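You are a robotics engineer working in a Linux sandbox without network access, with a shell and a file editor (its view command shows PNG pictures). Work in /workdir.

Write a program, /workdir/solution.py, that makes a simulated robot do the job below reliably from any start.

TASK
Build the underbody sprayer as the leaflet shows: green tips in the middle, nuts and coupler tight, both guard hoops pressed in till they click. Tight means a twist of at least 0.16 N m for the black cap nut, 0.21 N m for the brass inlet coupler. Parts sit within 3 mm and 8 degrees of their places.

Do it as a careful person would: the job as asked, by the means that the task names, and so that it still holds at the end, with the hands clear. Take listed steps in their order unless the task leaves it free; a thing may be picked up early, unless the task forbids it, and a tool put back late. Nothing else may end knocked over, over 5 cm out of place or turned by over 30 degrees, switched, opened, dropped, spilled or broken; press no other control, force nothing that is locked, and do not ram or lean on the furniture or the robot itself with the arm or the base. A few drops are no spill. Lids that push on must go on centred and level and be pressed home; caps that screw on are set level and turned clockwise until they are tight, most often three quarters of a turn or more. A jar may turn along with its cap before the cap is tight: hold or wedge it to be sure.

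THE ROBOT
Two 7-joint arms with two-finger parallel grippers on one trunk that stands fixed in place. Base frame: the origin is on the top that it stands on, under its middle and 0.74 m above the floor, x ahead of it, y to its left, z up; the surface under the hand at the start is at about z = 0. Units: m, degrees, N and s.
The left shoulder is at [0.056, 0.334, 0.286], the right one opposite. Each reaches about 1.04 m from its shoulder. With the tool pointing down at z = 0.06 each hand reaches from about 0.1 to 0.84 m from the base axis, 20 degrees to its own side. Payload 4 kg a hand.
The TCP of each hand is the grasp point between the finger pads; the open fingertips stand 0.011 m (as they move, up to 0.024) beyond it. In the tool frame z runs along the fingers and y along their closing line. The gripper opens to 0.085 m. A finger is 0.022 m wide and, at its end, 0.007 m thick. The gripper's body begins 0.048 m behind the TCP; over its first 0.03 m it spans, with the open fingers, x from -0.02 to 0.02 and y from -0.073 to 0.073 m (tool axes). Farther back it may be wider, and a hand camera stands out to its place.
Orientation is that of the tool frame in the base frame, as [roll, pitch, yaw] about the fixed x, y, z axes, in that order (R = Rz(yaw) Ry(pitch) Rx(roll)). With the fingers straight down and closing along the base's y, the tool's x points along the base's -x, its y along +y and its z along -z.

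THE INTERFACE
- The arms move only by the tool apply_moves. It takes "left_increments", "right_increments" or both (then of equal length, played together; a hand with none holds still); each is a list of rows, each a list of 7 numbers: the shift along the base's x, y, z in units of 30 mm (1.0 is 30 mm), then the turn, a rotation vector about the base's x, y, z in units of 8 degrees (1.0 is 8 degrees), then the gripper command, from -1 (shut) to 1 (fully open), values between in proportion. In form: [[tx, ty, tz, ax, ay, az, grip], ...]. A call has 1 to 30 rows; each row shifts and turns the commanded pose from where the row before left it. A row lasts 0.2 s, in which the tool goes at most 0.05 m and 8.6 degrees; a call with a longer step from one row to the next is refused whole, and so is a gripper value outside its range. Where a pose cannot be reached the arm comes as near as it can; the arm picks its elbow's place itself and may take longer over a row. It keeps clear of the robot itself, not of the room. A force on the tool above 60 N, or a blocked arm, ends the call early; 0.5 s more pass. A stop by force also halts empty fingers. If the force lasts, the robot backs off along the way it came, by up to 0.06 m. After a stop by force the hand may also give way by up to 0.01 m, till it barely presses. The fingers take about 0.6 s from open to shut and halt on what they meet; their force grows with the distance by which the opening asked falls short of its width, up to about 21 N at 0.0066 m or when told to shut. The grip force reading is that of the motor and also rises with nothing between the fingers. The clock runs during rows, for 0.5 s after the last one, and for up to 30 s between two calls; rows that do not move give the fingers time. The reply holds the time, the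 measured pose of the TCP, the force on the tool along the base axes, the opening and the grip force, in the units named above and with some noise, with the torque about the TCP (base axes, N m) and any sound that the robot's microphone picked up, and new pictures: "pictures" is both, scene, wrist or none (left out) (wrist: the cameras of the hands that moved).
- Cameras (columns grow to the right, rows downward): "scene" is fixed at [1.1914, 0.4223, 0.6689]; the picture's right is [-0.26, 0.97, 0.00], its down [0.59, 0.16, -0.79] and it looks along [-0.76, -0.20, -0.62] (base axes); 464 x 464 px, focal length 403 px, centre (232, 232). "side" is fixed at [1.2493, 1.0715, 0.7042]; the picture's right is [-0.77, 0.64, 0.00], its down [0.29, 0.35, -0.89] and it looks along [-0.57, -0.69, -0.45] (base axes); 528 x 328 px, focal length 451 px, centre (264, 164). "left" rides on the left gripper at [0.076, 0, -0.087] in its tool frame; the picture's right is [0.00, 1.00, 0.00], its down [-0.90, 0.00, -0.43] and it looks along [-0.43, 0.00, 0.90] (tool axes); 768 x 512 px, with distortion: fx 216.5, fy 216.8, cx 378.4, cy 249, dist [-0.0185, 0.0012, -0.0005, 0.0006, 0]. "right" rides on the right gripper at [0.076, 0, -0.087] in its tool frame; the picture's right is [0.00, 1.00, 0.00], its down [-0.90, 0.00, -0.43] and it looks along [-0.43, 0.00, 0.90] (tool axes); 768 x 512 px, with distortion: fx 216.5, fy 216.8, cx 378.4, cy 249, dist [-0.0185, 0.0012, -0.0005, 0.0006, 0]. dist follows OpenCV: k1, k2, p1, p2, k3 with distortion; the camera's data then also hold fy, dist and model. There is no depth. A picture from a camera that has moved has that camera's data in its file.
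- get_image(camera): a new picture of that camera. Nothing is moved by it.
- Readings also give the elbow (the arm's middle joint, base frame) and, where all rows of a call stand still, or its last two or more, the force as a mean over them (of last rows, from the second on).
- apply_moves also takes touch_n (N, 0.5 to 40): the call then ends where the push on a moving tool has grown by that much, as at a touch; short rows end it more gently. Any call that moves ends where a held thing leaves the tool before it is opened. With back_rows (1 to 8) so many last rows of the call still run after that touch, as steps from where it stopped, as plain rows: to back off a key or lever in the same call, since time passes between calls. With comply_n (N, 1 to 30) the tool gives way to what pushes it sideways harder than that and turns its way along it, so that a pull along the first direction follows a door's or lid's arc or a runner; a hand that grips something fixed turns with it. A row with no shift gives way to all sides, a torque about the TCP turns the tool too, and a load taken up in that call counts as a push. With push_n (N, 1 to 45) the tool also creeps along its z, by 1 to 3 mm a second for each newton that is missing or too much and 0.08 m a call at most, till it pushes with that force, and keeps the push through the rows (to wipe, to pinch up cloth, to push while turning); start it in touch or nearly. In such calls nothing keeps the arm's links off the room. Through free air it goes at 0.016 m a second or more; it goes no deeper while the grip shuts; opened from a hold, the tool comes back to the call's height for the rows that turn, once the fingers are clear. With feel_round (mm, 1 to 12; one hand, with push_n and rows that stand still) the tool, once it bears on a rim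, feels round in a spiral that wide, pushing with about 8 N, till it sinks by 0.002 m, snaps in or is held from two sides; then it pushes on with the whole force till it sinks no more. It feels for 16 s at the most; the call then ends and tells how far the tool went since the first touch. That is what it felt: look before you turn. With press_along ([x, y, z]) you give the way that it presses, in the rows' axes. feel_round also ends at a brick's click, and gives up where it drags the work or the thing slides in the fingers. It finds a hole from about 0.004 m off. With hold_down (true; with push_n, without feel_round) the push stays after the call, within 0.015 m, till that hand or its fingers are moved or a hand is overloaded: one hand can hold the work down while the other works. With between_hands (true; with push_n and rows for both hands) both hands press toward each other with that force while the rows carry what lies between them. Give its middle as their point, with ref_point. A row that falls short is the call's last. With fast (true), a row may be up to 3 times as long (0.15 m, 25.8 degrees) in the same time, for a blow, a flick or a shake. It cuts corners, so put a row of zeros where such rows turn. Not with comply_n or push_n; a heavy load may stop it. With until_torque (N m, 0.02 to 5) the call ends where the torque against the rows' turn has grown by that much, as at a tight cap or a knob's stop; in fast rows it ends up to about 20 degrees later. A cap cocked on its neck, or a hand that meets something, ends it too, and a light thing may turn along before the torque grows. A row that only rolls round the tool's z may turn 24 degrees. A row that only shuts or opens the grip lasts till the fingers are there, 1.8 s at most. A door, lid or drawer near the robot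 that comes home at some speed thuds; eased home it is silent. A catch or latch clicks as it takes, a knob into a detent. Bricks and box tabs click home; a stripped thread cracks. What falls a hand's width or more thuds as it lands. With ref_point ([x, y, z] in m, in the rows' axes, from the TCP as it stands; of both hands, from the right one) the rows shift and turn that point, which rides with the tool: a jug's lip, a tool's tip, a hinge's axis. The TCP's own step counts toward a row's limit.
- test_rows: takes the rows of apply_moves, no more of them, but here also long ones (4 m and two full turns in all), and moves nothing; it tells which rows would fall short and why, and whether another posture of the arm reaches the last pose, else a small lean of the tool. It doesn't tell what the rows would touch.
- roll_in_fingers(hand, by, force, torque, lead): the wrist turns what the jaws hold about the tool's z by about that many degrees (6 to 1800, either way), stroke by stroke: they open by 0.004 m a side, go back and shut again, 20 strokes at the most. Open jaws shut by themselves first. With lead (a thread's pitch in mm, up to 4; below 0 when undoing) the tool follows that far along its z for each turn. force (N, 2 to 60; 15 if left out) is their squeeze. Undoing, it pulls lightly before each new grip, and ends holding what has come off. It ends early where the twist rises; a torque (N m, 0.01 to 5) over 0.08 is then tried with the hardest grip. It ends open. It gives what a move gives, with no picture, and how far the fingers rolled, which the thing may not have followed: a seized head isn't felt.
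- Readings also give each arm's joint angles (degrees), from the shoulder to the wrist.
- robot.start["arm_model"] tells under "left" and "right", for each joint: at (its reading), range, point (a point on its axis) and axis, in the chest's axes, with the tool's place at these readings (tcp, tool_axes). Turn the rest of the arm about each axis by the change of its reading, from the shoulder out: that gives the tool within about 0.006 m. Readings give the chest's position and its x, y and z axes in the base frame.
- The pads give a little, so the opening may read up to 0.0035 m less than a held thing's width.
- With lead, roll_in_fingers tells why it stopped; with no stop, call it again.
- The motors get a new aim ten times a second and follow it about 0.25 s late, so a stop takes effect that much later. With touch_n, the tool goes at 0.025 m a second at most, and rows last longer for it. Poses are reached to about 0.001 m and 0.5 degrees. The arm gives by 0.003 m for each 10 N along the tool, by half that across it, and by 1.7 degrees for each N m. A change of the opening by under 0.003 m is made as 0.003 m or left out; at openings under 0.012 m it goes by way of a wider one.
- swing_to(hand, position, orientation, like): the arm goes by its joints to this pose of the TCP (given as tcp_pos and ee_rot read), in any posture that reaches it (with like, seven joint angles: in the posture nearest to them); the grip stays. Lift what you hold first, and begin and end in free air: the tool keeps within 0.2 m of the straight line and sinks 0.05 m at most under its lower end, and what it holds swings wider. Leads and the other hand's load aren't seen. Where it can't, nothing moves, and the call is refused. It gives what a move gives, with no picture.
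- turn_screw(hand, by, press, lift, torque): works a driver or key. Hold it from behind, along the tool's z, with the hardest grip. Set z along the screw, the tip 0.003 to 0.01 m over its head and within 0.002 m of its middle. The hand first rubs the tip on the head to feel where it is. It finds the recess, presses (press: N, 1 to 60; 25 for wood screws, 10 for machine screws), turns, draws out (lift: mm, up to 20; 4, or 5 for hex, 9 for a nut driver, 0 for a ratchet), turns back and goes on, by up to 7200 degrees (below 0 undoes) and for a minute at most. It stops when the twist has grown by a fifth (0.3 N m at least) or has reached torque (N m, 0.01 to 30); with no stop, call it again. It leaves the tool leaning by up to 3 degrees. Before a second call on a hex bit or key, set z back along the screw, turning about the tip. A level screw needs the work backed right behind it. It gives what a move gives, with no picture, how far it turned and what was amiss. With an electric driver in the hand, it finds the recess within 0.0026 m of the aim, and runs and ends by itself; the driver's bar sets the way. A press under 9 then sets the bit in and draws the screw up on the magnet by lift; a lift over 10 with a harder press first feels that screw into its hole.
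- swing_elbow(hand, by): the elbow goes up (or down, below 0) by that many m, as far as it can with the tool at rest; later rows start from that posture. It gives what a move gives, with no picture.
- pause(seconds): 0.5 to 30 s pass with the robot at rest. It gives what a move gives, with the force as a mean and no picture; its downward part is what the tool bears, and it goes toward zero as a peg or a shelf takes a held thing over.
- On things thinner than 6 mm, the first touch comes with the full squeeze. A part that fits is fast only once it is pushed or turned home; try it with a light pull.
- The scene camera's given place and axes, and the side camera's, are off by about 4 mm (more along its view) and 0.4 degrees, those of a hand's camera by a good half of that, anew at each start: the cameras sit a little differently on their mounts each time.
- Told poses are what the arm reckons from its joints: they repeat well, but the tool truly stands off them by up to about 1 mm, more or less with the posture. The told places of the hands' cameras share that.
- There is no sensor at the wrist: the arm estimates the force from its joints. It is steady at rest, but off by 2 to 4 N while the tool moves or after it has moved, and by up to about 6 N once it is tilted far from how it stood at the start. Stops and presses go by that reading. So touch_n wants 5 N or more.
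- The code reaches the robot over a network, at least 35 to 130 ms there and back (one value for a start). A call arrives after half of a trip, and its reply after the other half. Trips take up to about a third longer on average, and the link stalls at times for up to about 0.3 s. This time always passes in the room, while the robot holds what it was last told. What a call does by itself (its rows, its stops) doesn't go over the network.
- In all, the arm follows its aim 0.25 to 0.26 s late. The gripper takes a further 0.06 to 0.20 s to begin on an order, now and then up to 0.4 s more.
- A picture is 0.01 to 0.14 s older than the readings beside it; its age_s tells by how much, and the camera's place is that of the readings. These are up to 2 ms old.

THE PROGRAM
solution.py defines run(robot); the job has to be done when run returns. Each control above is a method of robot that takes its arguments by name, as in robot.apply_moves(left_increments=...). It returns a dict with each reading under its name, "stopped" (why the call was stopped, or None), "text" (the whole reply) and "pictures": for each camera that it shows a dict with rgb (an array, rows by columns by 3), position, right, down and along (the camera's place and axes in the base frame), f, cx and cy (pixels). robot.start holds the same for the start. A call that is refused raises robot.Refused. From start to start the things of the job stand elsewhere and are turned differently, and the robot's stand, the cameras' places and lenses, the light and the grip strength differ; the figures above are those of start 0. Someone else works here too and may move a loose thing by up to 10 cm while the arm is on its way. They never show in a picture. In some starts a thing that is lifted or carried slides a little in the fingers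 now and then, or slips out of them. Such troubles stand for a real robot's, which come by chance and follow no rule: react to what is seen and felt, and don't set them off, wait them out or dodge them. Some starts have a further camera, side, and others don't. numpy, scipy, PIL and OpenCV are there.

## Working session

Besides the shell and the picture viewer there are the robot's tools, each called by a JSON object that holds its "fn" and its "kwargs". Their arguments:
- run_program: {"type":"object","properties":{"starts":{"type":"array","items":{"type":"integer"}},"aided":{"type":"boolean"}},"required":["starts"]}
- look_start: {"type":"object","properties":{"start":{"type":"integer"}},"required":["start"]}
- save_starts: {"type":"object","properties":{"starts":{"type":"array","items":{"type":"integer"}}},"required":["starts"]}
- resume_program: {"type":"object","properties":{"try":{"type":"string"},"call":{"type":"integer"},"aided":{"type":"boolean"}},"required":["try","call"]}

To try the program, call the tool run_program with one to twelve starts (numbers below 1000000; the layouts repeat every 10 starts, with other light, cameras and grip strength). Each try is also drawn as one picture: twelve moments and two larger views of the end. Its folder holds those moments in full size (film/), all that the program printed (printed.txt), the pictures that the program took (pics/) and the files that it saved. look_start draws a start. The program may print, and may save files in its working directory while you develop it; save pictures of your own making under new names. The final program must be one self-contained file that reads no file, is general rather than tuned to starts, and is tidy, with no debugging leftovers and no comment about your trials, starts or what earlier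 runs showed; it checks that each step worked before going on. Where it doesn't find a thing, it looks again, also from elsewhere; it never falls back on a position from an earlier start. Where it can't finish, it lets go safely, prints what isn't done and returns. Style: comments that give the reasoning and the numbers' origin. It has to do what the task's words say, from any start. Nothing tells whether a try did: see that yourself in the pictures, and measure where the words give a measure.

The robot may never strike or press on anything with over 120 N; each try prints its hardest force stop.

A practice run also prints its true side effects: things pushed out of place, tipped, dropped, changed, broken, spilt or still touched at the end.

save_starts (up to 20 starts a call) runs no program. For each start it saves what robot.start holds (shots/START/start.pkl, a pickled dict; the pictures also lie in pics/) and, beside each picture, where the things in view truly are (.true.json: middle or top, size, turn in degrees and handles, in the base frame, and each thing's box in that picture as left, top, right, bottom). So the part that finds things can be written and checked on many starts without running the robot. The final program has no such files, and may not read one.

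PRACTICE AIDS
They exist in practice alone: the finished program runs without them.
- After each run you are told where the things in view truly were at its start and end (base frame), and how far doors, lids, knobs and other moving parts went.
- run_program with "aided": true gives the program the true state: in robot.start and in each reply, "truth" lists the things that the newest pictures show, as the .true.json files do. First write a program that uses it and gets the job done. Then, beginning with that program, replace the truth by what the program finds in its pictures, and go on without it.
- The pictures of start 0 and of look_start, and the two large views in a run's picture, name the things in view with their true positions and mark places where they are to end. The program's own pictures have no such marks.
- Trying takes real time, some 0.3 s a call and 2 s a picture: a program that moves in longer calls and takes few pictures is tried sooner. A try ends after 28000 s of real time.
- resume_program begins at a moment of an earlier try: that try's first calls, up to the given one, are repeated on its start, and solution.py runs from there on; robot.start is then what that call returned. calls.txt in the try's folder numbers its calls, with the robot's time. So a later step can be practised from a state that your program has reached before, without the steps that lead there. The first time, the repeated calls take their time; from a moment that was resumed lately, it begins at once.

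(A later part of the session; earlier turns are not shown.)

```bash
cd /workdir; cat src/7_job.py
```

```text
# ---------------------------------------------------------------- the job

PITCH = 0.003 / 360                      # of the threads, for each degree
TIGHT = {NUT: 0.16, COUPLER: 0.21}       # N m, from the task
# A part is well inside its seat once its base is this low. For a nut or the coupler that is
# on the thread's start; a hoop's legs slide in that far before its clips are met.
INSIDE = {'strainer': 0.066, 'tip': 0.0835, 'nut': 0.079, 'coupler': 0.079, 'hoop': 0.037}
# Where to try again (mm, in the tool's x and y). The fingers centre a part along y only.
NUDGES = [(0, 0), (1, 0), (-1, 0), (0, 1), (0, -1), (2.2, 0), (-2.2, 0)]


class Job:
    def __init__(self, robot):
        self.arm, self.bench = Arm(robot), Bench()
        self.mount = None     # the hand camera's error, once it is measured
        self.held = None      # the grasp whose part is in the fingers
        self.inside = None    # that part's middle, in the tool's frame
        self.load = np.zeros((0, 4))
        self.surveys = 0

    # -------- moving and looking

    def balls(self):
        opening = round(max(self.arm.opening, self.arm.width), 3)
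        return np.vstack([hand_balls(opening, opening), self.load])

    def travel(self, goal, **options):
        self.arm.go(*self.bench.route(self.arm.pose, goal, self.balls()), **options)
        if self.held and self.arm.width < self.held.width - 0.0045:
            raise Trouble(f'the {self.held.part.kind.name} slipped')

    def view(self):
        mount = np.zeros(6) if self.mount is None else self.mount
        return View(self.arm.picture(), mount, self.arm.pose, self.arm.width)

    def look_at(self, point, yaw, tilt, height=0.16):
        """Puts the camera straight over a point, or as near to that as there is room for."""
        axes, rods = rot(yaw, np.clip(tilt, -21, 21)), self.bench.rods()
        for higher, aside in sorted(product(np.arange(0, 0.25, 0.02), (0, 0.025, 0.05, 0.075)), key=sum):
            eye = point + (height + higher) * UP + aside * heading(yaw)
            pose = within_reach(make_pose(eye - axes @ CAMERA, axes))
            if (self.bench.clearance(pose, self.balls(), rods) > 0.018
                    and apart(wrist_and_elbow(pose)[0], SHOULDER) > 0.12):
                break
        self.travel(pose, rest=1)
        return self.view()

    def survey(self, kinds):
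        """Finds everything afresh. No two surveys look from the same places."""
        bench, views = self.bench, []
        shift = 0.03 * heading(137 * self.surveys) * (self.surveys > 0)
        self.surveys += 1
        if self.mount is None:
            for pose in (0.35, 0.22, 0.33, 0, 0, 0), (0.45, 0.17, 0.33, -70, 0, 0):
                self.arm.go(np.r_[shift, 0, 0, 0] + pose, rest=1)
                views.append(self.view())
            bench.read_fixtures(views)

        # Three sides of the bar show its place and, the first time, how the camera sits.
        middle = np.r_[bench.bar[:2], 0] + shift
        close = [self.look_at(middle + 0.07 * heading(yaw), yaw, tilt, 0.29)
                 for yaw, tilt in ((-75, 0), (65, 0), (0, 5))]
        views += close
        bar, mount, share = fit_edges(close, BAR_EDGES, search(views, BAR_PATTERN), self.mount is None)
        if share < 0.25:
            raise Trouble('the bar is not clearly seen')
        bench.bar = bar
        if self.mount is None:
            self.mount = mount
            for view in views:
                view.aim(mount)

        if HOOP in kinds:
            orange = cv2.GaussianBlur(level_map(views, 'orange', 0.08), (0, 0), 10)
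            middle = np.r_[MAP.reshape(-1, 2)[(orange * bench.top).argmax()], 0] + shift
            for step, yaw in ((0.1, 0.02, 0), -75), ((0, -0.07, 0), -90), ((0.05, 0, 0), -30):
                views.append(self.look_at(middle + step, max(yaw, bearing(middle) - 60), -7, 0.31))
        else:
            for side in -0.16, 0, 0.15:
                point = np.r_[bench.tray[:2], 0] + shift + [-0.02, side, 0]
                views.append(self.look_at(point, bearing(point) / 2, 8, 0.24))
            bench.tray, share = find_tray(views)
            if share < 0.15:
                raise Trouble('the tray is not clearly seen')
        bench.leaflet = search(views, LEAFLET_PATTERN)
        bench.read_parts(views, kinds)

    # -------- taking and setting down

    def take(self, grasp, seat):
        """Looks, grips and lifts. Does nothing more if the part lies otherwise than was thought."""
        arm, bench, part = self.arm, self.bench, grasp.part
        arm.opening = max(grasp.opening, 0.04)
        above = self.look_at(part.middle, *grasp.pose[3:5], 0.19 if part.kind is HOOP else 0.16)
        bench.refresh(part, above)
        grasp = self.replan(part, seat, grasp)
        self.travel(raised(grasp.pose, HOVER), rest=1)

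        # A second view tells how it lies, and that nobody has moved it meanwhile.
        found = identify(part, [above, self.view()], bench.top, bench.floor(part.middle))
        if found.score < 0.55 or apart(found.middle, part.middle) > 0.006:
            raise Trouble(f'the {part.kind.name} is not where it was')
        if not (found.upright and part.upright):
            surprise = abs(found.tilt - part.tilt) > 20
            part.middle, part.yaw, part.tilt = found.middle, found.yaw, found.tilt
            if surprise:
                return
            grasp = self.replan(part, seat, grasp)
        arm.opening = grasp.opening
        self.travel(raised(grasp.pose, HOVER))
        arm.settle(raised(grasp.pose, HOVER))
        if arm.move(raised(grasp.pose, 0.004), grasp.pose, step=0.005, touch_n=8):
            if arm.pose[2] > grasp.pose[2] + 0.004:
                raise Trouble(f'the fingers met something beside the {part.kind.name}')
            arm.go(raised(arm.pose, 0.001))
        arm.grip(0)
        if not -0.0035 < arm.width - grasp.width < 0.003:
            arm.grip(grasp.opening + 0.004)
            raise Trouble(f'the fingers missed the {part.kind.name}')

        pose, axes = arm.pose, rot(*arm.pose[3:])
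        self.held, self.inside = replace(grasp, pose=pose), (part.middle - pose[:3]) @ axes * [1, 0, 1]
        rims = part.carry(part.kind.rims[:, ::4].reshape(-1, 3))
        self.load = np.c_[(rims - pose[:3]) @ axes, np.zeros(len(rims))]
        bench.loose.remove(part)
        arm.go(raised(pose, 0.02), raised(pose, HOVER), step=0.008)

    def replan(self, part, seat, grasp):
        grasp = plan(self.bench, part, seat, like=grasp.pose)
        if not grasp:
            raise Trouble(f'the {part.kind.name} is out of reach')
        return grasp

    def carrying(self, part, axes):
        """The pose that brings the held part to where `part` is."""
        return make_pose(part.middle - axes @ self.inside, axes)

    def let_go(self):
        self.arm.grip(self.arm.width + 0.008)
        self.held, self.load = None, self.load[:0]

    def rise(self):
        self.arm.go(raised(self.arm.pose, 0.012), raised(self.arm.pose, HOVER), step=0.015)

    def set_down(self, goal, axes):
        pose = self.carrying(goal, axes)
        self.travel(raised(pose, HOVER))
        if not self.arm.move(raised(pose, 0.008), step=0.005, touch_n=8):
            self.arm.move(raised(pose, -0.002), step=0.001, touch_n=5)
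        self.let_go()
        self.bench.loose.append(goal)
        self.rise()

    # -------- putting parts in

    def put(self, seat):
        arm, bench, tilt = self.arm, self.bench, self.held.pose[4]
        yaws = seat_yaws(bench, seat, 7 * round(tilt / 7))
        if not yaws:
            raise Trouble(f'no room at the seat for the {seat.kind.name}')
        goal = bench.mounted(seat)
        ahead = bearing(goal.middle)
        last = np.clip(ahead - 80, yaws[0], max(yaws[0], yaws[-1] - 160))
        yaw = min(last + 160, yaws[-1]) if seat.kind in TIGHT else min(yaws, key=lambda y: abs(y - ahead))
        mouth = np.r_[goal.middle[:2], seat.entry]
        goal = bench.locate(seat, self.look_at(mouth, yaw, tilt))
        if seat.kind is HOOP:
            yaw = min(yaws_for(goal), key=lambda y: abs(y - yaw))

        goal = self.insert(seat, goal, rot(yaw, tilt))
        if seat.kind in TIGHT:
            self.screw(goal, yaw, last, tilt)
        elif seat.kind is HOOP:
            self.press()
        self.let_go()
        seat.filled = True
        self.rise()
        if seat.kind not in TIGHT:
            try:
                bench.see_mounted(seat, self.look_at(mouth, yaw, tilt))
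            except Trouble:
                seat.filled = False
                raise

    def insert(self, seat, goal, axes):
        """Lowers the held part gently; where it lands on the rim, tries beside that.

        Returns the part as it then sits.
        """
        arm = self.arm
        home = self.carrying(goal, axes)
        over = raised(home, seat.entry - seat.home + 0.004)
        self.travel(raised(over, 0.02))
        for x, y in NUDGES:
            nudge = np.r_[placed([x * MM, y * MM, 0], (0, 0, home[3])), 0, 0, 0]
            arm.go(over + nudge, step=0.01)
            arm.settle(over + nudge)
            # The stop comes 0.3 s late, so slow rows keep the push under 10 N.
            arm.move(raised(home, -0.002) + nudge, step=0.0012, touch_n=6)
            short = arm.pose[2] - home[2]
            if arm.width < self.held.width - 0.0045:
                raise Trouble(f'the {seat.kind.name} slipped')
            if seat.home + short < INSIDE[seat.kind.family]:
                return replace(goal, middle=goal.middle + nudge[:3] + short * UP)
            arm.go(np.r_[arm.pose[:2], over[2:]], step=0.005)
        raise Trouble(f'the {seat.kind.name} would not go in')

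    def stroke(self, cap, first, last, tilt, lead=0.0, row=20, **options):
        """Turns the hand about the cap's axis; returns how far it went clockwise, and any stop."""
        yaws = np.linspace(first, last, int(abs(first - last) / row) + 2)[1:]
        poses = [raised(standing_pose(cap, yaw, tilt), lead * (yaw - first)) for yaw in yaws]
        start = self.arm.pose[3]
        stopped = self.arm.follow(poses, **options)
        return start - self.arm.pose[3], stopped

    def screw(self, cap, first, last, tilt):
        """Screws a cap down stroke by stroke. It has some 790 degrees to go to its seat."""
        arm = self.arm
        # The first quarter turn is pressed, so that the thread takes.
        pose = arm.pose
        poses = [np.r_[self.carrying(cap, rot(yaw, tilt))[:2], pose[2], yaw, tilt, 0]
                 for yaw in np.arange(first - 7.5, max(last, first - 120), -7.5)]
        arm.follow(poses, push_n=5)
        turned = pose[3] - arm.pose[3]
        cap.middle[2] += arm.pose[2] - pose[2]
        free = [arm.twist]
        while turned < 1500:
            if arm.pose[3] < last + 35:
                arm.grip(0.041)
                self.stroke(cap, arm.pose[3], first, tilt, fast=True)
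                arm.settle(standing_pose(cap, first, tilt))
                free.append(arm.twist)
                arm.grip(0)
                if not 0.028 < arm.width < 0.035:
                    raise Trouble(f'the {cap.kind.name} is not on its thread')
            went, stopped = self.stroke(cap, arm.pose[3], last + 25, tilt, PITCH, fast=True,
                                        until_torque=0.25)
            turned += went
            cap.middle[2] = max(cap.middle[2] - went * PITCH, 0.081)
            if stopped or arm.twist - np.median(free) > 0.15 or turned > 900:
                if self.tighten(cap, tilt, np.median(free)) >= TIGHT[cap.kind]:
                    return
        raise Trouble(f'the {cap.kind.name} does not get tight')

    def tighten(self, cap, tilt, zero):
        """Twists on in small steps till the fingers slip; returns the twist that was held."""
        twists = []
        for count in range(1, 9):
            self.arm.play([[0, 0, 0, 0, 0, -3]] + [np.zeros(6)] * 3)
            twists.append(self.arm.twist - zero)
            if count == 3 and max(twists) < 0.12:
                break
        return np.convolve(twists, np.ones(3) / 3, 'valid').max()

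    def press(self):
        """Presses a hoop home; its clips take at about 17 N."""
        clicked = False
        for force in 22, 30, 38:
            self.arm.move(raised(self.arm.pose, -0.016), step=0.001, touch_n=force)
            clicked |= self.arm.clicked
            if clicked:
                return
            self.arm.go(raised(self.arm.pose, 0.001))
        raise Trouble('the hoop did not click')

    # -------- the steps

    def next_move(self, seats):
        """The easiest grasp for any of the empty seats; standing parts go first and make room."""
        choices = []
        for kind in dict.fromkeys(seat.kind for seat in seats):
            seat = max((seat for seat in seats if seat.kind is kind),
                       key=lambda seat: apart(self.bench.mounted(seat).middle, SHOULDER))
            for part in self.bench.loose:
                grasp = plan(self.bench, part, seat) if part.kind is kind else None
                if grasp:
                    choices.append((grasp.cost + 6 * bool(grasp.goal), len(choices), grasp, seat))
        if not choices:
            raise Trouble('no part for ' + ', '.join(seat.kind.name for seat in seats) + ' is in reach')
        return min(choices)[2:]

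    def recover(self, kinds):
        """Gets the hand clear, looks at everything again and sets down what it still holds."""
        arm = self.arm
        if self.held and arm.width < self.held.width - 0.0045:
            self.let_go()
        arm.move(within_reach(raised(arm.pose, 0.06)), step=0.015)
        self.survey(kinds)
        if self.held:
            part, lean = self.held.part, self.held.pose[4]
            way = 1 if abs(wrap(self.held.pose[3] - part.yaw)) < 90 else -1
            _, goal, axes = plan_setting_down(self.bench, part, free_spots(self.bench, part), part.tilt,
                                              lean, way, self.inside, self.held.balls)
            if not goal:
                raise Trouble(f'no room to set the {part.kind.name} down')
            self.set_down(goal, axes)

    def do_step(self, seats, kinds, lost):
        """Fills the seats of one step of the leaflet; `lost` asks for a survey first."""
        troubles = 0
        for _ in range(12 * len(seats)):
            empty = [seat for seat in seats if not seat.filled]
            if not empty or troubles > 7:
                break
            try:
                if lost:
                    self.recover(kinds)
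                    lost = False
                grasp, seat = self.next_move(empty)
                self.take(grasp, seat)
                if self.held and self.held.goal:
                    self.set_down(self.held.goal, self.held.axes)
                elif self.held:
                    self.put(seat)
            except Trouble as trouble:
                print(f'Trying again: {trouble}.')
                troubles, lost = troubles + 1, True
        return all(seat.filled for seat in seats)

    def build(self):
        self.arm.get_ready()
        strainers, tips, caps, hoops = self.bench.steps
        small = [NUT, COUPLER, RED, BLUE, GREEN, YELLOW]
        return (self.do_step(strainers, small, True) and self.do_step(tips, small, False)
                and self.do_step(caps, small, False) and self.do_step(hoops, [HOOP], True))

    def withdraw(self):
        self.arm.move(within_reach(raised(self.arm.pose, max(0.33 - self.arm.pose[2], 0))))


def run(robot):
    job = Job(robot)
    done = job.build()
    job.withdraw()
    missing = [seat.kind.name for seat in sum(job.bench.steps, []) if not seat.filled]
    print('The sprayer is built.' if done else f'Not fitted: {", ".join(missing)}.')
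```

```bash
cd /workdir; cat src/2_view.py src/3_fixtures.py
```

```text
# ---------------------------------------------------------------- pictures

WOOD = np.array([0.16, -0.28])   # log(red/green), log(blue/green) of the top under neutral light


class View:
    """One picture of the hand camera, with its geometry and its colour masks."""

    def __init__(self, picture, mount, pose, opening):
        self.picture, self.masks = picture, {}
        axes = np.array([picture['right'], picture['down'], picture['along']]).T
        self.told_axes = Rotation.from_matrix(axes).as_matrix()
        self.aim(mount)

        # The gripper hides the foot of the picture, all but the gap between its fingers.
        self.free = np.pad(np.ones(np.subtract(picture['rgb'].shape[:2], 6), np.uint8), 3)
        self.free[352:, 150:610] = 0
        half, tip = opening / 2, finger_reach(opening) + MM
        for side in -1, 1:
            finger = [(x, side * (half + y), tip - back) for x, y, back
                      in product((-0.0115, 0.0115), (-0.0005, 0.009), (0, 0.04))]
            pixels = self.project(pose[:3] + np.array(finger) @ rot(*pose[3:]).T)
            links = [(380 + side * x, row) for x, row in ((215, 335), (390, 440), (390, 512), (90, 512))]
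            corners = np.vstack([pixels, links]).round().astype(np.int32)
            cv2.fillConvexPoly(self.free, cv2.convexHull(corners), 0)

        # The wooden top fills much of every picture, so it sets white balance and exposure.
        rgb = cv2.GaussianBlur(picture['rgb'].astype(np.float32), (0, 0), 0.6)
        red, green, blue = cv2.split(rgb + 8)
        u, v = np.log(red / green), np.log(blue / green)
        wood = (abs(u - 0.25) < 0.19) & (abs(v + 0.45) < 0.27) & (green > 80) & (red < 255)
        if wood.sum() < 3000:
            wood = np.ones_like(wood)
        self.u = u - np.median(u[wood]) + WOOD[0]
        self.v = v - np.median(v[wood]) + WOOD[1]
        self.light = (red + green + blue) / (3 * np.median(green[wood]))

    def aim(self, mount, shift=np.zeros(3)):
        """Corrects the told place by the mount's error (mm and mrad, in the camera's axes)."""
        self.axes = self.told_axes @ Rotation.from_rotvec(mount[3:] / 1000).as_matrix()
        self.eye = self.picture['position'] + self.told_axes @ mount[:3] * MM + shift

    def project(self, points):
        lens = self.picture
        k1, k2, p1, p2, k3 = lens['dist']
        local = (points - self.eye) @ self.axes
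        depth = np.maximum(local[..., 2], 0.001)
        x, y = local[..., 0] / depth, local[..., 1] / depth
        r2 = np.minimum(x * x + y * y, 6)
        bend = 1 + r2 * (k1 + r2 * (k2 + r2 * k3))
        column = x * bend + 2 * p1 * x * y + p2 * (r2 + 2 * x * x)
        row = y * bend + 2 * p2 * x * y + p1 * (r2 + 2 * y * y)
        return np.stack([lens['f'] * column + lens['cx'], lens['fy'] * row + lens['cy']], -1)

    def sample(self, image, pixels):
        return map_coordinates(image, [pixels[..., 1], pixels[..., 0]], order=1, output=float)

    def sees(self, points):
        return self.sample(self.free, self.project(points)) > 0.99

    def mask(self, colour):
        """How far each pixel has the colour, 0 to 1; each ramp lies between it and the wood."""
        if colour not in self.masks:
            u, v, light = self.u, self.v, self.light
            grey = lambda: ramp(np.hypot(u, v), 0.24, 0.12)
            golden = lambda: ramp(-v - 1.2 * u, 0.16, 0.42) * ramp(u, -0.25, -0.1)
            rules = {
                'blue': lambda: ramp(v, 0.08, 0.36),
                'red': lambda: ramp(u + 0.8 * v, 0.15, 0.55),
                'green': lambda: ramp(np.minimum(-u, -2 * v), 0.08, 0.45),
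                'yellow': golden,
                'brass': lambda: ramp(-v - 1.2 * u, 0.14, 0.3) * ramp(u, -0.25, -0.1),
                'orange': lambda: ramp(u, 0.22, 0.42) * ramp(-v, 0.2, 0.35) * ramp(light, 0.35, 0.5),
                'black': self.blackness,
                'grey': lambda: grey() * ramp(light, 0.4, 0.6),
                'wood': lambda: (ramp(np.hypot(u - WOOD[0], (v - WOOD[1]) * 0.7), 0.13, 0.09)
                                 * ramp(light, 0.4, 0.55)),
                'light': lambda: light,
            }
            self.masks[colour] = rules[colour]().astype(np.float32)
        return self.masks[colour]

    def blackness(self):
        """A nut's top shines half as bright as the tray round it, but unlike wood has no hue."""
        around = cv2.morphologyEx(self.light, cv2.MORPH_CLOSE, np.ones((101, 101), np.uint8))
        light = self.light / np.clip(around, 0.75, 1.3)
        return np.maximum(ramp(light, 0.75, 0.6) * ramp(np.hypot(self.u, self.v), 0.24, 0.14),
                          ramp(light, 0.45, 0.3))


# Maps of the table have square cells and cover what the arm can reach.
CELL = 0.003
MAP_X, MAP_Y = np.arange(-0.2, 1.0, CELL), np.arange(-0.4, 0.6, CELL)
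MAP = np.stack(np.meshgrid(MAP_X, MAP_Y, indexing='ij'), -1)


def read_map(level, points):
    cells = [(points[..., 0] - MAP_X[0]) / CELL, (points[..., 1] - MAP_Y[0]) / CELL]
    return map_coordinates(level, np.reshape(cells, (2, -1)), order=1,
                           output=float).reshape(points.shape[:-1])


def level_map(views, colour, height):
    """The views' masks laid on one level: only things at that height coincide in all of them."""
    points = np.dstack([MAP, np.full(MAP.shape[:2], height)])
    total, weights = 0, 1e-6
    for view in views:
        pixels = view.project(points).astype(np.float32)
        weight = (cv2.remap(view.free, pixels, None, cv2.INTER_NEAREST)
                  / ((points - view.eye) ** 2).sum(-1) ** 2)   # near views count more
        total = total + weight * cv2.remap(view.mask(colour), pixels, None, cv2.INTER_LINEAR)
        weights = weights + weight
    return (total / weights).astype(np.float32)


# ---------------------------------------------------------------- bar, tray, leaflet and table

# Each has its own frame on the table; the sizes are measured in the hand camera's pictures.
PORTS = [(-132, -12), (-46, -12), (46, -12), (132, -12), (0, 46)]   # the last is the inlet
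PORT_TOP, SOCKET_TOP, FOOT_X, SOCKET_Y = 78, 44, 178, 45
BORE, BORE_FROM_ABOVE = 7.95, 8.45   # where a port's rim turns bright; its chamfer is dark from above
SOCKETS = [(x, y) for x in (-FOOT_X, FOOT_X) for y in (-SOCKET_Y, SOCKET_Y)]
TRAY_HALF, TRAY_FLOOR, RIM_TOP = (90, 135), 4, 12   # inside the rim
STRAINER_RINGS = [(58, y) for y in (-104, -52, 0, 52, 104)]
TIP_RINGS = [(2, y) for y in (-52, 0, 52, 104)]


def ring_edge(x, y, z, radius):
    """An edge is a list of rows: point, normal toward its bright side, 1 if a wall is below."""
    normals = circle(count=20)
    return np.c_[(radius * normals + [x, y, z]) * MM, normals, np.zeros(20)]


def box_edge(half, z, wall):
    rows = []
    for axis, sign in (0, 1), (0, -1), (1, 1), (1, -1):
        normal, side = sign * np.eye(3)[axis], np.eye(3)[1 - axis]
        for along in np.linspace(-0.85, 0.85, int(half[1 - axis] / 6) + 4) * half[1 - axis]:
            rows.append([*(normal * half[axis] + side * along + z * UP) * MM, *normal, wall])
    return np.array(rows)


def round_box(half, count=5):
    steps = np.linspace(-0.8, 0.8, count)
    return ([(sign * half[0], t * half[1]) for sign in (-1, 1) for t in steps]
            + [(t * half[0], sign * half[1]) for sign in (-1, 1) for t in steps])


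# Patterns list colour, height, weight and points; edges serve for the fine fit.
BAR_PATTERN = [
    ('black', 30, 1, [(x, y) for x in (-FOOT_X, FOOT_X) for y in (-58, -40, 12, 35, 58)]),
    ('grey', 50, 1, [(x, -12) for x in (-105, -75, -15, 15, 75, 105)] + [(0, 10), (0, 22)] * 2),
    ('brass', 70, 0.3, PORTS),
    ('wood', 0, 1, [(x, y) for x in (-120, -70, 70, 120) for y in (-55, 35)] + [(0, -55)] * 3),
]
FOOT_EDGES = np.vstack([ring_edge(0, y, SOCKET_TOP - 0.7, 5.85) for y in (-SOCKET_Y, SOCKET_Y)]
                       + [box_edge((12.8, 65.7), 30, 1)])
BAR_EDGES = np.vstack([ring_edge(x, y, PORT_TOP, BORE) for x, y in PORTS]
                      + [FOOT_EDGES + x * MM * np.eye(7)[0] for x in (-FOOT_X, FOOT_X)])
TRAY_PATTERN = [('wood', 0, 1, round_box((100, 145))), ('wood', 0, -1, round_box((88, 133))),
                ('grey', 4, 0.5, round_box((30, 110)))]
TRAY_EDGES = np.vstack([box_edge(TRAY_HALF, RIM_TOP, 0)]
                       + [ring_edge(x, y, 15.6, 7.75) for x, y in STRAINER_RINGS]
                       + [ring_edge(x, y, 11.3, 4.3) for x, y in TIP_RINGS])
# The leaflet's frame is at the middle of its front edge; it leans back by half of its height.
LEAFLET_HALF, LEAFLET_TOP = 213, 270
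LEAFLET_PATTERN = [
    ('grey', 0, 1, [(x, 9) for x in range(-200, 201, 50)]),
    ('grey', 100, 0.5, [(x, 50) for x in range(-200, 201, 50)]),
    ('wood', 0, 1, [(x, -9) for x in range(-200, 201, 50)] + [(-224, 6), (224, 6)] * 2),
]


def matches(views, pattern, yaws):
    """Maps of how well a pattern agrees with the pictures at each cell, and at which yaw."""
    border = 80
    maps = [np.pad(weight * level_map(views, colour, height * MM), border)
            for colour, height, weight, _ in pattern]
    maps = [cv2.GaussianBlur(level, (0, 0), 1) for level in maps]
    best, best_yaw = np.full(MAP.shape[:2], -np.inf), np.zeros(MAP.shape[:2])
    for yaw in yaws:
        total = np.zeros(MAP.shape[:2], np.float32)
        for level, (*_, points) in zip(maps, pattern):
            shifts = placed(np.pad(points, ((0, 0), (0, 1))) * MM, (0, 0, yaw))[:, :2]
            for i, j in np.round(shifts / CELL).astype(int) + border:
                total += level[i:i + len(MAP_X), j:j + len(MAP_Y)]
        best_yaw[total > best] = yaw
        best = np.maximum(best, total)
    return best / sum(max(weight, 0) * len(points) for _, _, weight, points in pattern), best_yaw


def search(views, pattern):
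    """The place (x, y, yaw) where a pattern agrees best."""
    score, yaw = matches(views, pattern, range(-180, 180, 2))
    cell = np.unravel_index(score.argmax(), score.shape)
    return np.r_[MAP[cell], yaw[cell]]


def trace(view, edges, place, reach):
    """Looks for the steepest rise in brightness within `reach` pixels across each edge point."""
    points, normals = placed(edges[:, :3], place), placed(edges[:, 3:6], (0, 0, place[2]))
    pixels = view.project(points)
    across = (view.project(points + np.cross(UP, normals) * 1e-4) - pixels)[:, ::-1] * [1, -1]
    across *= np.sign(((view.project(points + normals * 1e-4) - pixels) * across).sum(1))[:, None]
    across /= np.linalg.norm(across, axis=1)[:, None] + 1e-12
    rays = points - view.eye
    distance = np.linalg.norm(rays, axis=1)
    usable = (view.sees(points) & (distance < 0.42) & (rays[:, 2] < -0.55 * distance)
              & ((edges[:, 6] == 0) | ((rays * normals).sum(1) > 0.1 * distance)))
    steps = np.arange(-reach - 1, reach + 1.1, 0.25)
    line = view.sample(view.light, pixels[:, None] + steps[:, None] * across[:, None])
    rise = line[:, 4:] - line[:, :-4]
    near_peak = np.clip(rise.argmax(1), 2, rise.shape[1] - 3)[:, None] + np.arange(-2, 3)
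    weight = np.maximum(np.take_along_axis(rise, near_peak, 1), 0) ** 2 + 1e-12
    offset = (weight * steps[2:-2][near_peak]).sum(1) / weight.sum(1)
    found = usable & (rise.max(1) > 0.045)
    return edges[found, :3], (pixels + offset[:, None] * across)[found], across[found], usable.sum()


def fit_edges(views, edges, place, calibrate=False, reaches=(6, 4, 2.5, 1.5)):
    """Refines a place, and with `calibrate` the camera's mount as well.

    Returns the place, the mount and the share of the edges that lie where they should.
    """
    def misfit(values):
        errors = []
        for index, (view, (points, pixels, across, _)) in enumerate(zip(views, traces)):
            if calibrate:
                view.aim(values[3:9], values[9 + 3 * index:12 + 3 * index] * MM)
            seen = view.project(placed(points, values[:3] * scale))
            errors.append(((seen - pixels) * across).sum(1) / 0.5)
        # What is known beforehand holds the rest: the mount is off by about 2.5 mm and 4 mrad,
        # each told pose by 0.4 mm.
        return np.concatenate(errors + [(values - first) / spread])

    scale = np.array([MM, MM, 1])
    spread = np.array([30, 30, 10] + ([2.5] * 3 + [4] * 3 + [0.4] * 3 * len(views)) * calibrate)
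    values = first = np.r_[place / scale, np.zeros(len(spread) - 3)]
    for reach in reaches:
        traces = [trace(view, edges, values[:3] * scale, reach) for view in views]
        values = least_squares(misfit, values, loss='soft_l1', max_nfev=12, x_scale='jac').x
    close = (abs(misfit(values)[:-len(values)]) < 1.2).sum()
    return values[:3] * scale, values[3:9], close / max(sum(t[3] for t in traces), 1)


def find_tray(views):
    """Only the rings tell the tray's two long sides apart, so both ways round are fitted."""
    place = search(views, TRAY_PATTERN)
    fits = [fit_edges(views, TRAY_EDGES, place + [0, 0, turn]) for turn in (0, 180)]
    place, _, share = max(fits, key=lambda fit: fit[2])
    return place, share


def find_top(views):
    """A map of the table's top, and one of how far the bare wood reaches round each cell."""
    wood = (level_map(views, 'wood', 0) > 0.4).astype(np.uint8)
    wood = cv2.morphologyEx(wood, cv2.MORPH_OPEN, np.ones((3, 3), np.uint8))
    _, labels, stats, _ = cv2.connectedComponentsWithStats(wood)
    wood &= stats[labels, cv2.CC_STAT_AREA] > 500
    top = np.zeros_like(wood)
    cv2.fillConvexPoly(top, cv2.convexHull(cv2.findNonZero(wood)), 1)
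    return top, cv2.distanceTransform(wood, cv2.DIST_L2, 5) * CELL


def in_tray(points, tray, margin=0.0):
    local = (points[..., :2] - tray[:2]) @ np.array([heading(tray[2]), heading(tray[2] + 90)]).T[:2]
    return (abs(local) < np.array(TRAY_HALF) * MM + margin).all(-1)
```

```bash
cd /workdir; cat src/4_parts.py src/5_bench.py
```

```text
# ---------------------------------------------------------------- the loose parts

class Kind:
    """A sort of part. Its shape is a list of cone pieces: end, end, radius, radius, is it steel.

    The part's own z runs from its base to its top as it sits on the bar, and `middle` is the
    height of the middle of its coloured pieces. `rests` are the tilts at which it can lie still.
    """

    def __init__(self, family, colour, pieces, middle, rests):
        self.family, self.colour, self.rests, self.middle = family, colour, rests, middle * MM
        self.name = f'{colour} {family}'
        self.ends = np.array([[a, b] for a, b, *_ in pieces]) * MM
        self.radii = np.array([piece[2:4] for piece in pieces]) * MM
        self.steel = [piece[4] for piece in pieces]
        self.rims = np.array([np.vstack([end + radius * circle(unit(ends[1] - ends[0]))
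                                         for end, radius in zip(ends, radii)])
                              for ends, radii in zip(self.ends, self.radii)])
        self.size = np.linalg.norm(self.rims - self.middle * UP, axis=-1).max()


def turned(*steps):
    return [(s0 * UP, s1 * UP, r0, r1, steel) for s0, s1, r0, r1, steel in steps]


def hoop_pieces():
    """A rod of 10 mm, bent twice; the legs stand 90 mm apart along the hoop's y."""
    bend = [(0, 27 + 18 * np.cos(a), 75 + 18 * np.sin(a)) for a in np.radians([0, 30, 60, 90])]
    half = np.array([(0, 45, 0)] + bend)
    path = np.vstack([half, half[::-1] * [1, -1, 1]])
    return [(a, b, 5, 5, False) for a, b in zip(path, path[1:])]


STRAINER = turned((0, 24, 6.75, 6.75, True), (24, 31, 9.3, 9.3, False))
TIP = turned((0, 6, 3.25, 3.25, False), (6, 8.5, 9.3, 9.3, False),
             (8.5, 20, 6.25, 6.25, False), (20, 22, 6.25, 4.5, False), (22, 22.2, 2.6, 2.6, True))
RED, BLUE = (Kind('strainer', colour, STRAINER, 27.5, (0, 83, 180)) for colour in ('red', 'blue'))
GREEN, YELLOW = (Kind('tip', colour, TIP, 11, (0, 45, 105, 180)) for colour in ('green', 'yellow'))
NUT = Kind('nut', 'black', turned((0, 25, 16, 16, False)), 12.5, (0, 90))
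COUPLER = Kind('coupler', 'brass', turned((0, 25, 16, 16, False), (25, 38, 7, 7, True),
                                          (38, 52, 5.5, 5.5, True)), 12.5, (0, 90))
HOOP = Kind('hoop', 'orange', hoop_pieces(), 70, (0,))
HOOP_PATTERN = [('orange', 97, 1, [(0, y) for y in (-26, -13, 0, 13, 26)]),
                ('orange', 75, 1, [(0, -45), (0, 45)]), ('orange', 45, 1, [(0, -45), (0, 45)])]


@dataclass(eq=False)
class Part:
    """A part in the room; its top leans by `tilt` toward `yaw`."""
    kind: Kind
    middle: np.ndarray
    yaw: float = 0.0
    tilt: float = 0.0
    score: float = 0.0

    @property
    def frame(self):
        ahead = heading(self.yaw)
        cos, sin = np.cos(np.radians(self.tilt)), np.sin(np.radians(self.tilt))
        return np.array([cos * ahead - sin * UP, np.cross(UP, ahead), sin * ahead + cos * UP])

    @property
    def upright(self):
        return self.tilt == 0

    def carry(self, points):
        return (points - self.kind.middle * UP) @ self.frame + self.middle

    def at(self, height):
        return self.carry(height * UP)

    def resting(self, floor):
        lowest = self.carry(self.kind.rims)[..., 2].min()
        return replace(self, middle=self.middle + (floor - lowest) * UP)

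    def rods(self):
        ends = self.carry(self.kind.ends).reshape(-1, 6)
        return np.c_[ends, self.kind.radii.max(1)]


class Patch:
    """What a view shows round a point, laid on the level through that point."""
    FINE = 4   # outlines are drawn this much finer than the cells, to place them between pixels

    def __init__(self, view, kind, centre, top):
        self.eye, self.centre = view.eye, centre
        self.cell = max(0.0008, kind.size / 55)
        self.count = int((1.25 * kind.size + 0.012) / self.cell) * 2 + 1
        steps = (np.arange(self.count) - self.count // 2) * self.cell
        points = centre + np.stack([*np.meshgrid(steps, steps), np.zeros((self.count,) * 2)], -1)
        pixels = view.project(points)
        self.known = view.sample(view.free, pixels)
        if kind is NUT:   # the floor beyond the table's edge is as dark as a nut
            behind = self.eye + (points - self.eye) * self.eye[2] / (self.eye[2] - centre[2])
            self.known *= read_map(top, behind) > 0.99
        colour = view.sample(view.mask(kind.colour), pixels)

        # Steel has no colour of its own; it only differs from what it lies on.
        looks = np.stack([view.sample(layer, pixels) for layer in (view.u, view.v, view.light)], -1)
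        ground = np.median(looks[self.known >= np.median(self.known)], 0)
        steel = ramp(np.linalg.norm((looks - ground) * [1.5, 1.5, 1], axis=-1), 0.12, 0.3)
        steel *= ramp(np.hypot(looks[..., 0], looks[..., 1]), 0.4, 0.25) * (1 - colour)
        self.seen = np.dstack([colour, steel])

    def draw(self, part):
        rays = part.carry(part.kind.rims) - self.eye
        flat = self.eye + rays * (self.centre[2] - self.eye[2]) / np.minimum(rays[..., 2:], -MM)
        cells = (flat - self.centre)[..., :2] / self.cell + self.count / 2
        corners = np.clip((cells * self.FINE - 0.5) * 16, -1e6, 1e6).round().astype(np.int32)
        canvas = np.zeros((self.count * self.FINE,) * 2 + (2,), np.uint8)
        for i in np.argsort(-np.linalg.norm(rays.mean(1), axis=1)):
            paint = (0, 255) if part.kind.steel[i] else (255, 0)
            cv2.fillConvexPoly(canvas, cv2.convexHull(corners[i]), paint, shift=4)
        return cv2.resize(canvas, (self.count,) * 2, interpolation=cv2.INTER_AREA) / 255

    def misfit(self, part):
        return ((self.draw(part) - self.seen) * self.known[..., None] * [1, 0.6]).ravel()

    def overlap(self, part):
        """The areas of 'both' and 'either' for drawn and seen colour, up to 4 mm round the part."""
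        drawn, seen = self.draw(part)[..., 0], self.seen[..., 0]
        near = self.known * cv2.dilate(drawn, np.ones((2 * round(0.004 / self.cell) + 1,) * 2))
        return (np.minimum(drawn, seen) * near).sum(), (np.maximum(drawn, seen) * near).sum()


def agreement(part, patches):
    both, either = np.sum([patch.overlap(part) for patch in patches], 0)
    return both / (either + 10)


def fit_part(part, patches, floor):
    """Moves a part till its outline fits best; returns the remaining misfit and the part.

    A lying part may be propped on a ring or a rim, so its tilt and height are free as well.
    """
    def shifted(by):
        x, y, yaw, tilt, lift = np.pad(by, (0, 5 - len(by)))
        moved = replace(part, middle=part.middle + [x * MM, y * MM, 0],
                        yaw=part.yaw + yaw * turn, tilt=part.tilt + tilt * turn)
        return moved.resting(floor + lift * MM)

    def misfit(by):
        return np.concatenate([patch.misfit(shifted(by)) for patch in patches] + [stiff * by])

    turn = np.degrees(MM / part.kind.size)   # a step moves the outline by about a millimetre
    free = 5 if 10 < part.tilt < 170 else 3 if part.kind is HOOP else 2
    stiff = np.array([0, 0, 0, 0.7, 1.5])[:free]
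    by, errors = np.zeros(free), misfit(np.zeros(free))
    for probe in 2, 2, 1, 1, 0.5, 0.5, 0.3:
        slopes = np.array([misfit(by + probe * way) - misfit(by - probe * way)
                           for way in np.eye(free)]) / (2 * probe)
        step = -np.linalg.solve(slopes @ slopes.T + 0.1 * np.eye(free), slopes @ errors)
        # Where outlines barely overlap the step comes out short, so longer ones are tried too.
        tries = [(by + length * step, misfit(by + length * step)) for length in (0.5, 1, 2, 4)]
        by, errors = min(tries + [(by, errors)], key=lambda pair: pair[1] @ pair[1])
    found = shifted(by)
    found.score = agreement(found, patches)
    return errors @ errors, found


def best_views(views, point, count):
    """The nearest views that have the point well in the picture."""
    around = point + 0.015 * circle(count=6)
    clear = [view for view in views if view.sees(around).all()]
    return sorted(clear, key=lambda view: np.linalg.norm(view.eye - point))[:count]


def identify(seen, views, top, floor):
    """Tries all the ways in which a part could rest so as to show its colour where it was seen."""
    kind, point = seen.kind, seen.middle
    patches = [Patch(view, kind, point, top) for view in views]
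    ray = point - views[0].eye
    fits = []
    for tilt in kind.rests:
        guesses = []
        for yaw in seen.yaw + np.arange(0, 360, 30 if 0 < tilt < 180 else 360):
            guess = Part(kind, point, yaw, tilt).resting(floor)
            guess.middle = point + ray * (guess.middle[2] - point[2]) / ray[2]
            guesses.append((sum((patch.misfit(guess) ** 2).sum() for patch in patches), guess))
        for _, guess in sorted(guesses, key=lambda pair: pair[0])[:2]:
            misfit, part = fit_part(guess, patches, floor)
            if part.upright:
                fits.append((misfit, part))
            elif 20 < part.tilt < 160 or part.tilt == 180:
                fits.append((1.15 * misfit, part))   # there are many such ways to fit by chance
    return min(fits, key=lambda pair: pair[0])[1]


def sightings(kind, views, top):
    """Guesses for parts where the views agree on their colour, the clearest first."""
    if kind is HOOP:
        maps = [(*matches(views, HOOP_PATTERN, range(0, 180, 4)), 0.074)]
    else:
        blur = 2.5 if kind in (NUT, COUPLER) else 1.2
        maps = [(cv2.GaussianBlur(level_map(views, kind.colour, z), (0, 0), blur), 0 * top, z)
                for z in ((0.03, 0.01) if kind.family == 'strainer' else (0.016,))]
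    # The trunk is as black as a nut, and hides the table behind it.
    ahead = (cv2.erode(top, np.ones((5, 5))) > 0) & (MAP[..., 0] > -0.08)
    ahead &= np.hypot(np.maximum(MAP[..., 0], 0), MAP[..., 1]) > 0.08
    found = []
    for level, yaws, z in maps:
        level = level + 1e-4 * (MAP[..., 0] + MAP[..., 1] / 7).astype(np.float32)   # breaks ties
        peaks = (level == cv2.dilate(level, np.ones((7, 7)))) & (level > 0.35) & ahead
        found += [Part(kind, np.r_[xy, z], float(yaw), 0, value)
                  for xy, yaw, value in zip(MAP[peaks], yaws[peaks], level[peaks])]
    return sorted(found, key=lambda part: -part.score)


def gap(points, rods):
    """For each point its distance to the nearest rod (rows of end, end and radius)."""
    starts, spans = rods[:, :3], rods[:, 3:6] - rods[:, :3]
    lengths = np.linalg.norm(spans, axis=1)
    ways = spans / lengths[:, None]
    along = points @ ways.T - (starts * ways).sum(1)
    square = (points ** 2).sum(1)[:, None] - 2 * points @ starts.T + (starts ** 2).sum(1)
    beside = np.sqrt(np.maximum(square - along ** 2, 0)) - rods[:, 6]
    beyond = np.maximum(-along, along - lengths)
    return np.where((beside > 0) & (beyond > 0), np.hypot(beside, beyond),
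                    np.maximum(beside, beyond)).min(1)


# ---------------------------------------------------------------- what is where

@dataclass(eq=False)
class Seat:
    """A place on the bar. The part's base meets it at `entry` and ends up at `home`."""
    kind: Kind
    spot: tuple
    entry: float
    home: float
    under: 'Seat' = None
    filled: bool = False


def leaflet_steps():
    """The leaflet's steps 2 to 5. The heights were felt with the parts in the fingers."""
    strainers = [Seat(kind, spot, PORT_TOP * MM, 0.0555)
                 for kind, spot in zip([BLUE] * 4 + [RED], PORTS)]
    tips = [Seat(kind, under.spot, 0.0865, 0.0805, under)
            for kind, under in zip([YELLOW, GREEN, GREEN, YELLOW], strainers)]
    caps = [Seat(NUT, under.spot, 0.1025, 0.0685, under) for under in tips]
    caps.append(Seat(COUPLER, PORTS[4], 0.0865, 0.0685, strainers[4]))
    hoops = [Seat(HOOP, (x, 0), SOCKET_TOP * MM, 0.030) for x in (-FOOT_X, FOOT_X)]
    return [strainers, tips, caps, hoops]


def posts(spots, height, radius):
    return [(x, y, 0, x, y, height, radius) for x, y in spots]


# Whatever is in the hand's way is a set of rods: end, end and radius.
BAR_RODS = ([(-165, -12, 38, 165, -12, 38, 17), (0, 0, 38, 0, 60, 38, 17)]
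            + [(x, -66, 17, x, 66, 17, 17) for x in (-FOOT_X, FOOT_X)]
            + posts(SOCKETS, SOCKET_TOP, 11.5) + posts(PORTS, 66, 15) + posts(PORTS, PORT_TOP, 11))
RIM = [(91.3, 136.3), (-91.3, 136.3), (-91.3, -136.3), (91.3, -136.3)]
TRAY_RODS = ([(*a, z, *b, z, 1.6) for a, b in zip(RIM, RIM[1:] + RIM) for z in (3, 7, 10.6)]
             + posts(STRAINER_RINGS, 16, 10.3) + posts(TIP_RINGS, 11.5, 6.3))
LEAFLET_RODS = [(-LEAFLET_HALF - 5, z / 2 + 12, z, LEAFLET_HALF + 5, z / 2 + 12, z, 17)
                for z in range(10, LEAFLET_TOP, 25)]
TRUNK_RODS = posts([(0, 0)], 700, 30) + posts([(0, 0)], 120, 65) + posts([(60, 330)], 340, 52)


def placed_rods(rods, place):
    rods = np.array(rods) * MM
    return np.c_[placed(rods[:, :3], place), placed(rods[:, 3:6], place), rods[:, 6]]


class Bench:
    """What the robot knows of the things on the table."""

    def __init__(self):
        self.steps = leaflet_steps()
        self.bar = self.tray = self.leaflet = self.top = self.room = None
        self.loose = []

    def read_fixtures(self, views):
        """Finds them roughly, which is enough to move about and to aim the next views."""
        self.bar = search(views, BAR_PATTERN)
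        self.tray = search(views, TRAY_PATTERN)
        self.leaflet = search(views, LEAFLET_PATTERN)

    def read_parts(self, views, kinds):
        self.top, self.room = find_top(views)
        self.loose = []
        for kind in kinds:
            wanted = sum(seat.kind is kind and not seat.filled for seat in sum(self.steps, []))
            for seen in sightings(kind, views, self.top)[:4 * wanted + 12]:
                if sum(part.kind is kind for part in self.loose) == wanted:
                    break
                near = best_views(views, seen.middle, 3)
                if len(near) > 1 and not self.known(seen):
                    part = identify(seen, near, self.top, self.floor(seen.middle))
                    if part.score > 0.6 and not self.known(part):
                        self.loose.append(part)

    def refresh(self, target, view):
        """Refits a part from straight above, and the tray and the standing parts round it."""
        if in_tray(target.middle, self.tray, 0.04):
            tray, _, share = fit_edges([view], TRAY_EDGES, self.tray, reaches=(3, 1.5))
            if share < 0.15:
                raise Trouble('the tray is not where it was')
            self.tray = tray
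        for part in self.loose:
            near = part.upright and apart(part.middle, target.middle) < 0.06 and part.kind is not HOOP
            if part is target or (near and best_views([view], part.middle, 1)):
                patch = Patch(view, part.kind, part.middle, self.top)
                _, found = fit_part(part, [patch], self.floor(part.middle))
                if found.score > 0.6 and part.upright:
                    part.middle, part.yaw = found.middle, found.yaw
                elif found.score < (0.6 if part is target else 0.2):
                    raise Trouble(f'a {part.kind.name} is not where it was')
        if target.kind is NUT and target.upright:
            # Shadows blur a nut's colour, but not the edges of its top.
            top = target.at(0.025)
            edges = np.vstack([ring_edge(0, 0, top[2] / MM, radius) for radius in (7, 16)])
            target.middle[:2] = fit_edges([view], edges, np.r_[top[:2], 0], reaches=(3, 2, 1.5))[0][:2]

    def locate(self, seat, view):
        """The part as it is to sit, placed by what a view shows of the seat itself."""
        part = self.mounted(seat)
        if seat.under:
            under = self.see_mounted(seat.under, view)
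            part.middle[:2] = under.middle[:2]
            return part
        edges = FOOT_EDGES if seat.kind is HOOP else ring_edge(0, 0, PORT_TOP, BORE_FROM_ABOVE)
        place, _, share = fit_edges([view], edges, np.r_[part.middle[:2], part.yaw])
        if share < 0.4:
            raise Trouble(f'the seat for the {seat.kind.name} is not where it was')
        part.middle[:2], part.yaw = place[:2], place[2]
        return part

    def see_mounted(self, seat, view):
        part = self.mounted(seat)
        _, found = fit_part(part, [Patch(view, seat.kind, part.middle, self.top)], seat.home)
        if found.score < 0.5 or apart(found.middle, part.middle) > 0.005:
            raise Trouble(f'the {seat.kind.name} is not seen in its seat')
        return found

    def known(self, part):
        """Whether the part would lie in something that is known already."""
        point, room = (part.at(0.093), 0.02) if part.kind is HOOP else (part.middle, 0.002)
        return gap(point[None], self.rods(tray=False))[0] < room

    def floor(self, points):
        return TRAY_FLOOR * MM * in_tray(points, self.tray)

    def mounted(self, seat):
        """The part as it sits in its seat."""
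        middle = placed([*np.multiply(seat.spot, MM), seat.home + seat.kind.middle], self.bar)
        return Part(seat.kind, middle, self.bar[2])

    def rods(self, without=(), tray=True):
        parts = [part for part in self.loose if part not in without]
        parts += [self.mounted(seat) for seat in sum(self.steps, []) if seat.filled]
        return np.vstack([placed_rods(BAR_RODS, self.bar), placed_rods(TRUNK_RODS, (0, 0, 0)),
                          placed_rods(LEAFLET_RODS, self.leaflet)]
                         + [placed_rods(TRAY_RODS, self.tray)] * tray
                         + [part.rods() for part in parts])

    def clearance(self, pose, balls, rods):
        """How near the hand and the forearm come to the rods, or to the surface under them."""
        wrist, elbow = wrist_and_elbow(pose)
        points = np.vstack([pose[:3] + balls[:, :3] @ rot(*pose[3:]).T,
                            np.linspace(wrist, elbow, 5)])
        room = np.minimum(gap(points, rods), points[:, 2] - self.floor(points) + MM)
        return (room - np.r_[balls[:, 3], [0.05] * 5]).min()

    def route(self, start, goal, balls):
        """The lowest clear way: straight, or up, across and down."""
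        rods, best = self.rods(), (-np.inf,)
        wanted = min([0.018] + [0.8 * self.clearance(end, balls, rods) for end in (start, goal)])
        for height in 0, 0.13, 0.17, 0.21, 0.26, 0.32, 0.4:
            way = [start] + [within_reach(raised(end, height - end[2]))
                             for end in (start, goal) if height > end[2] + 0.005] + [goal]
            room = min(self.clearance(pose, balls, rods) for a, b in zip(way, way[1:])
                       for pose in np.linspace(a, b, int(np.linalg.norm(
                           (b - a) * [1, 1, 1, 0.002, 0.004, 0.004]) / 0.015) + 2))
            if room >= wanted:
                return way[1:]
            best = max(best, (room, -height, way[1:]))
        return best[2]
```

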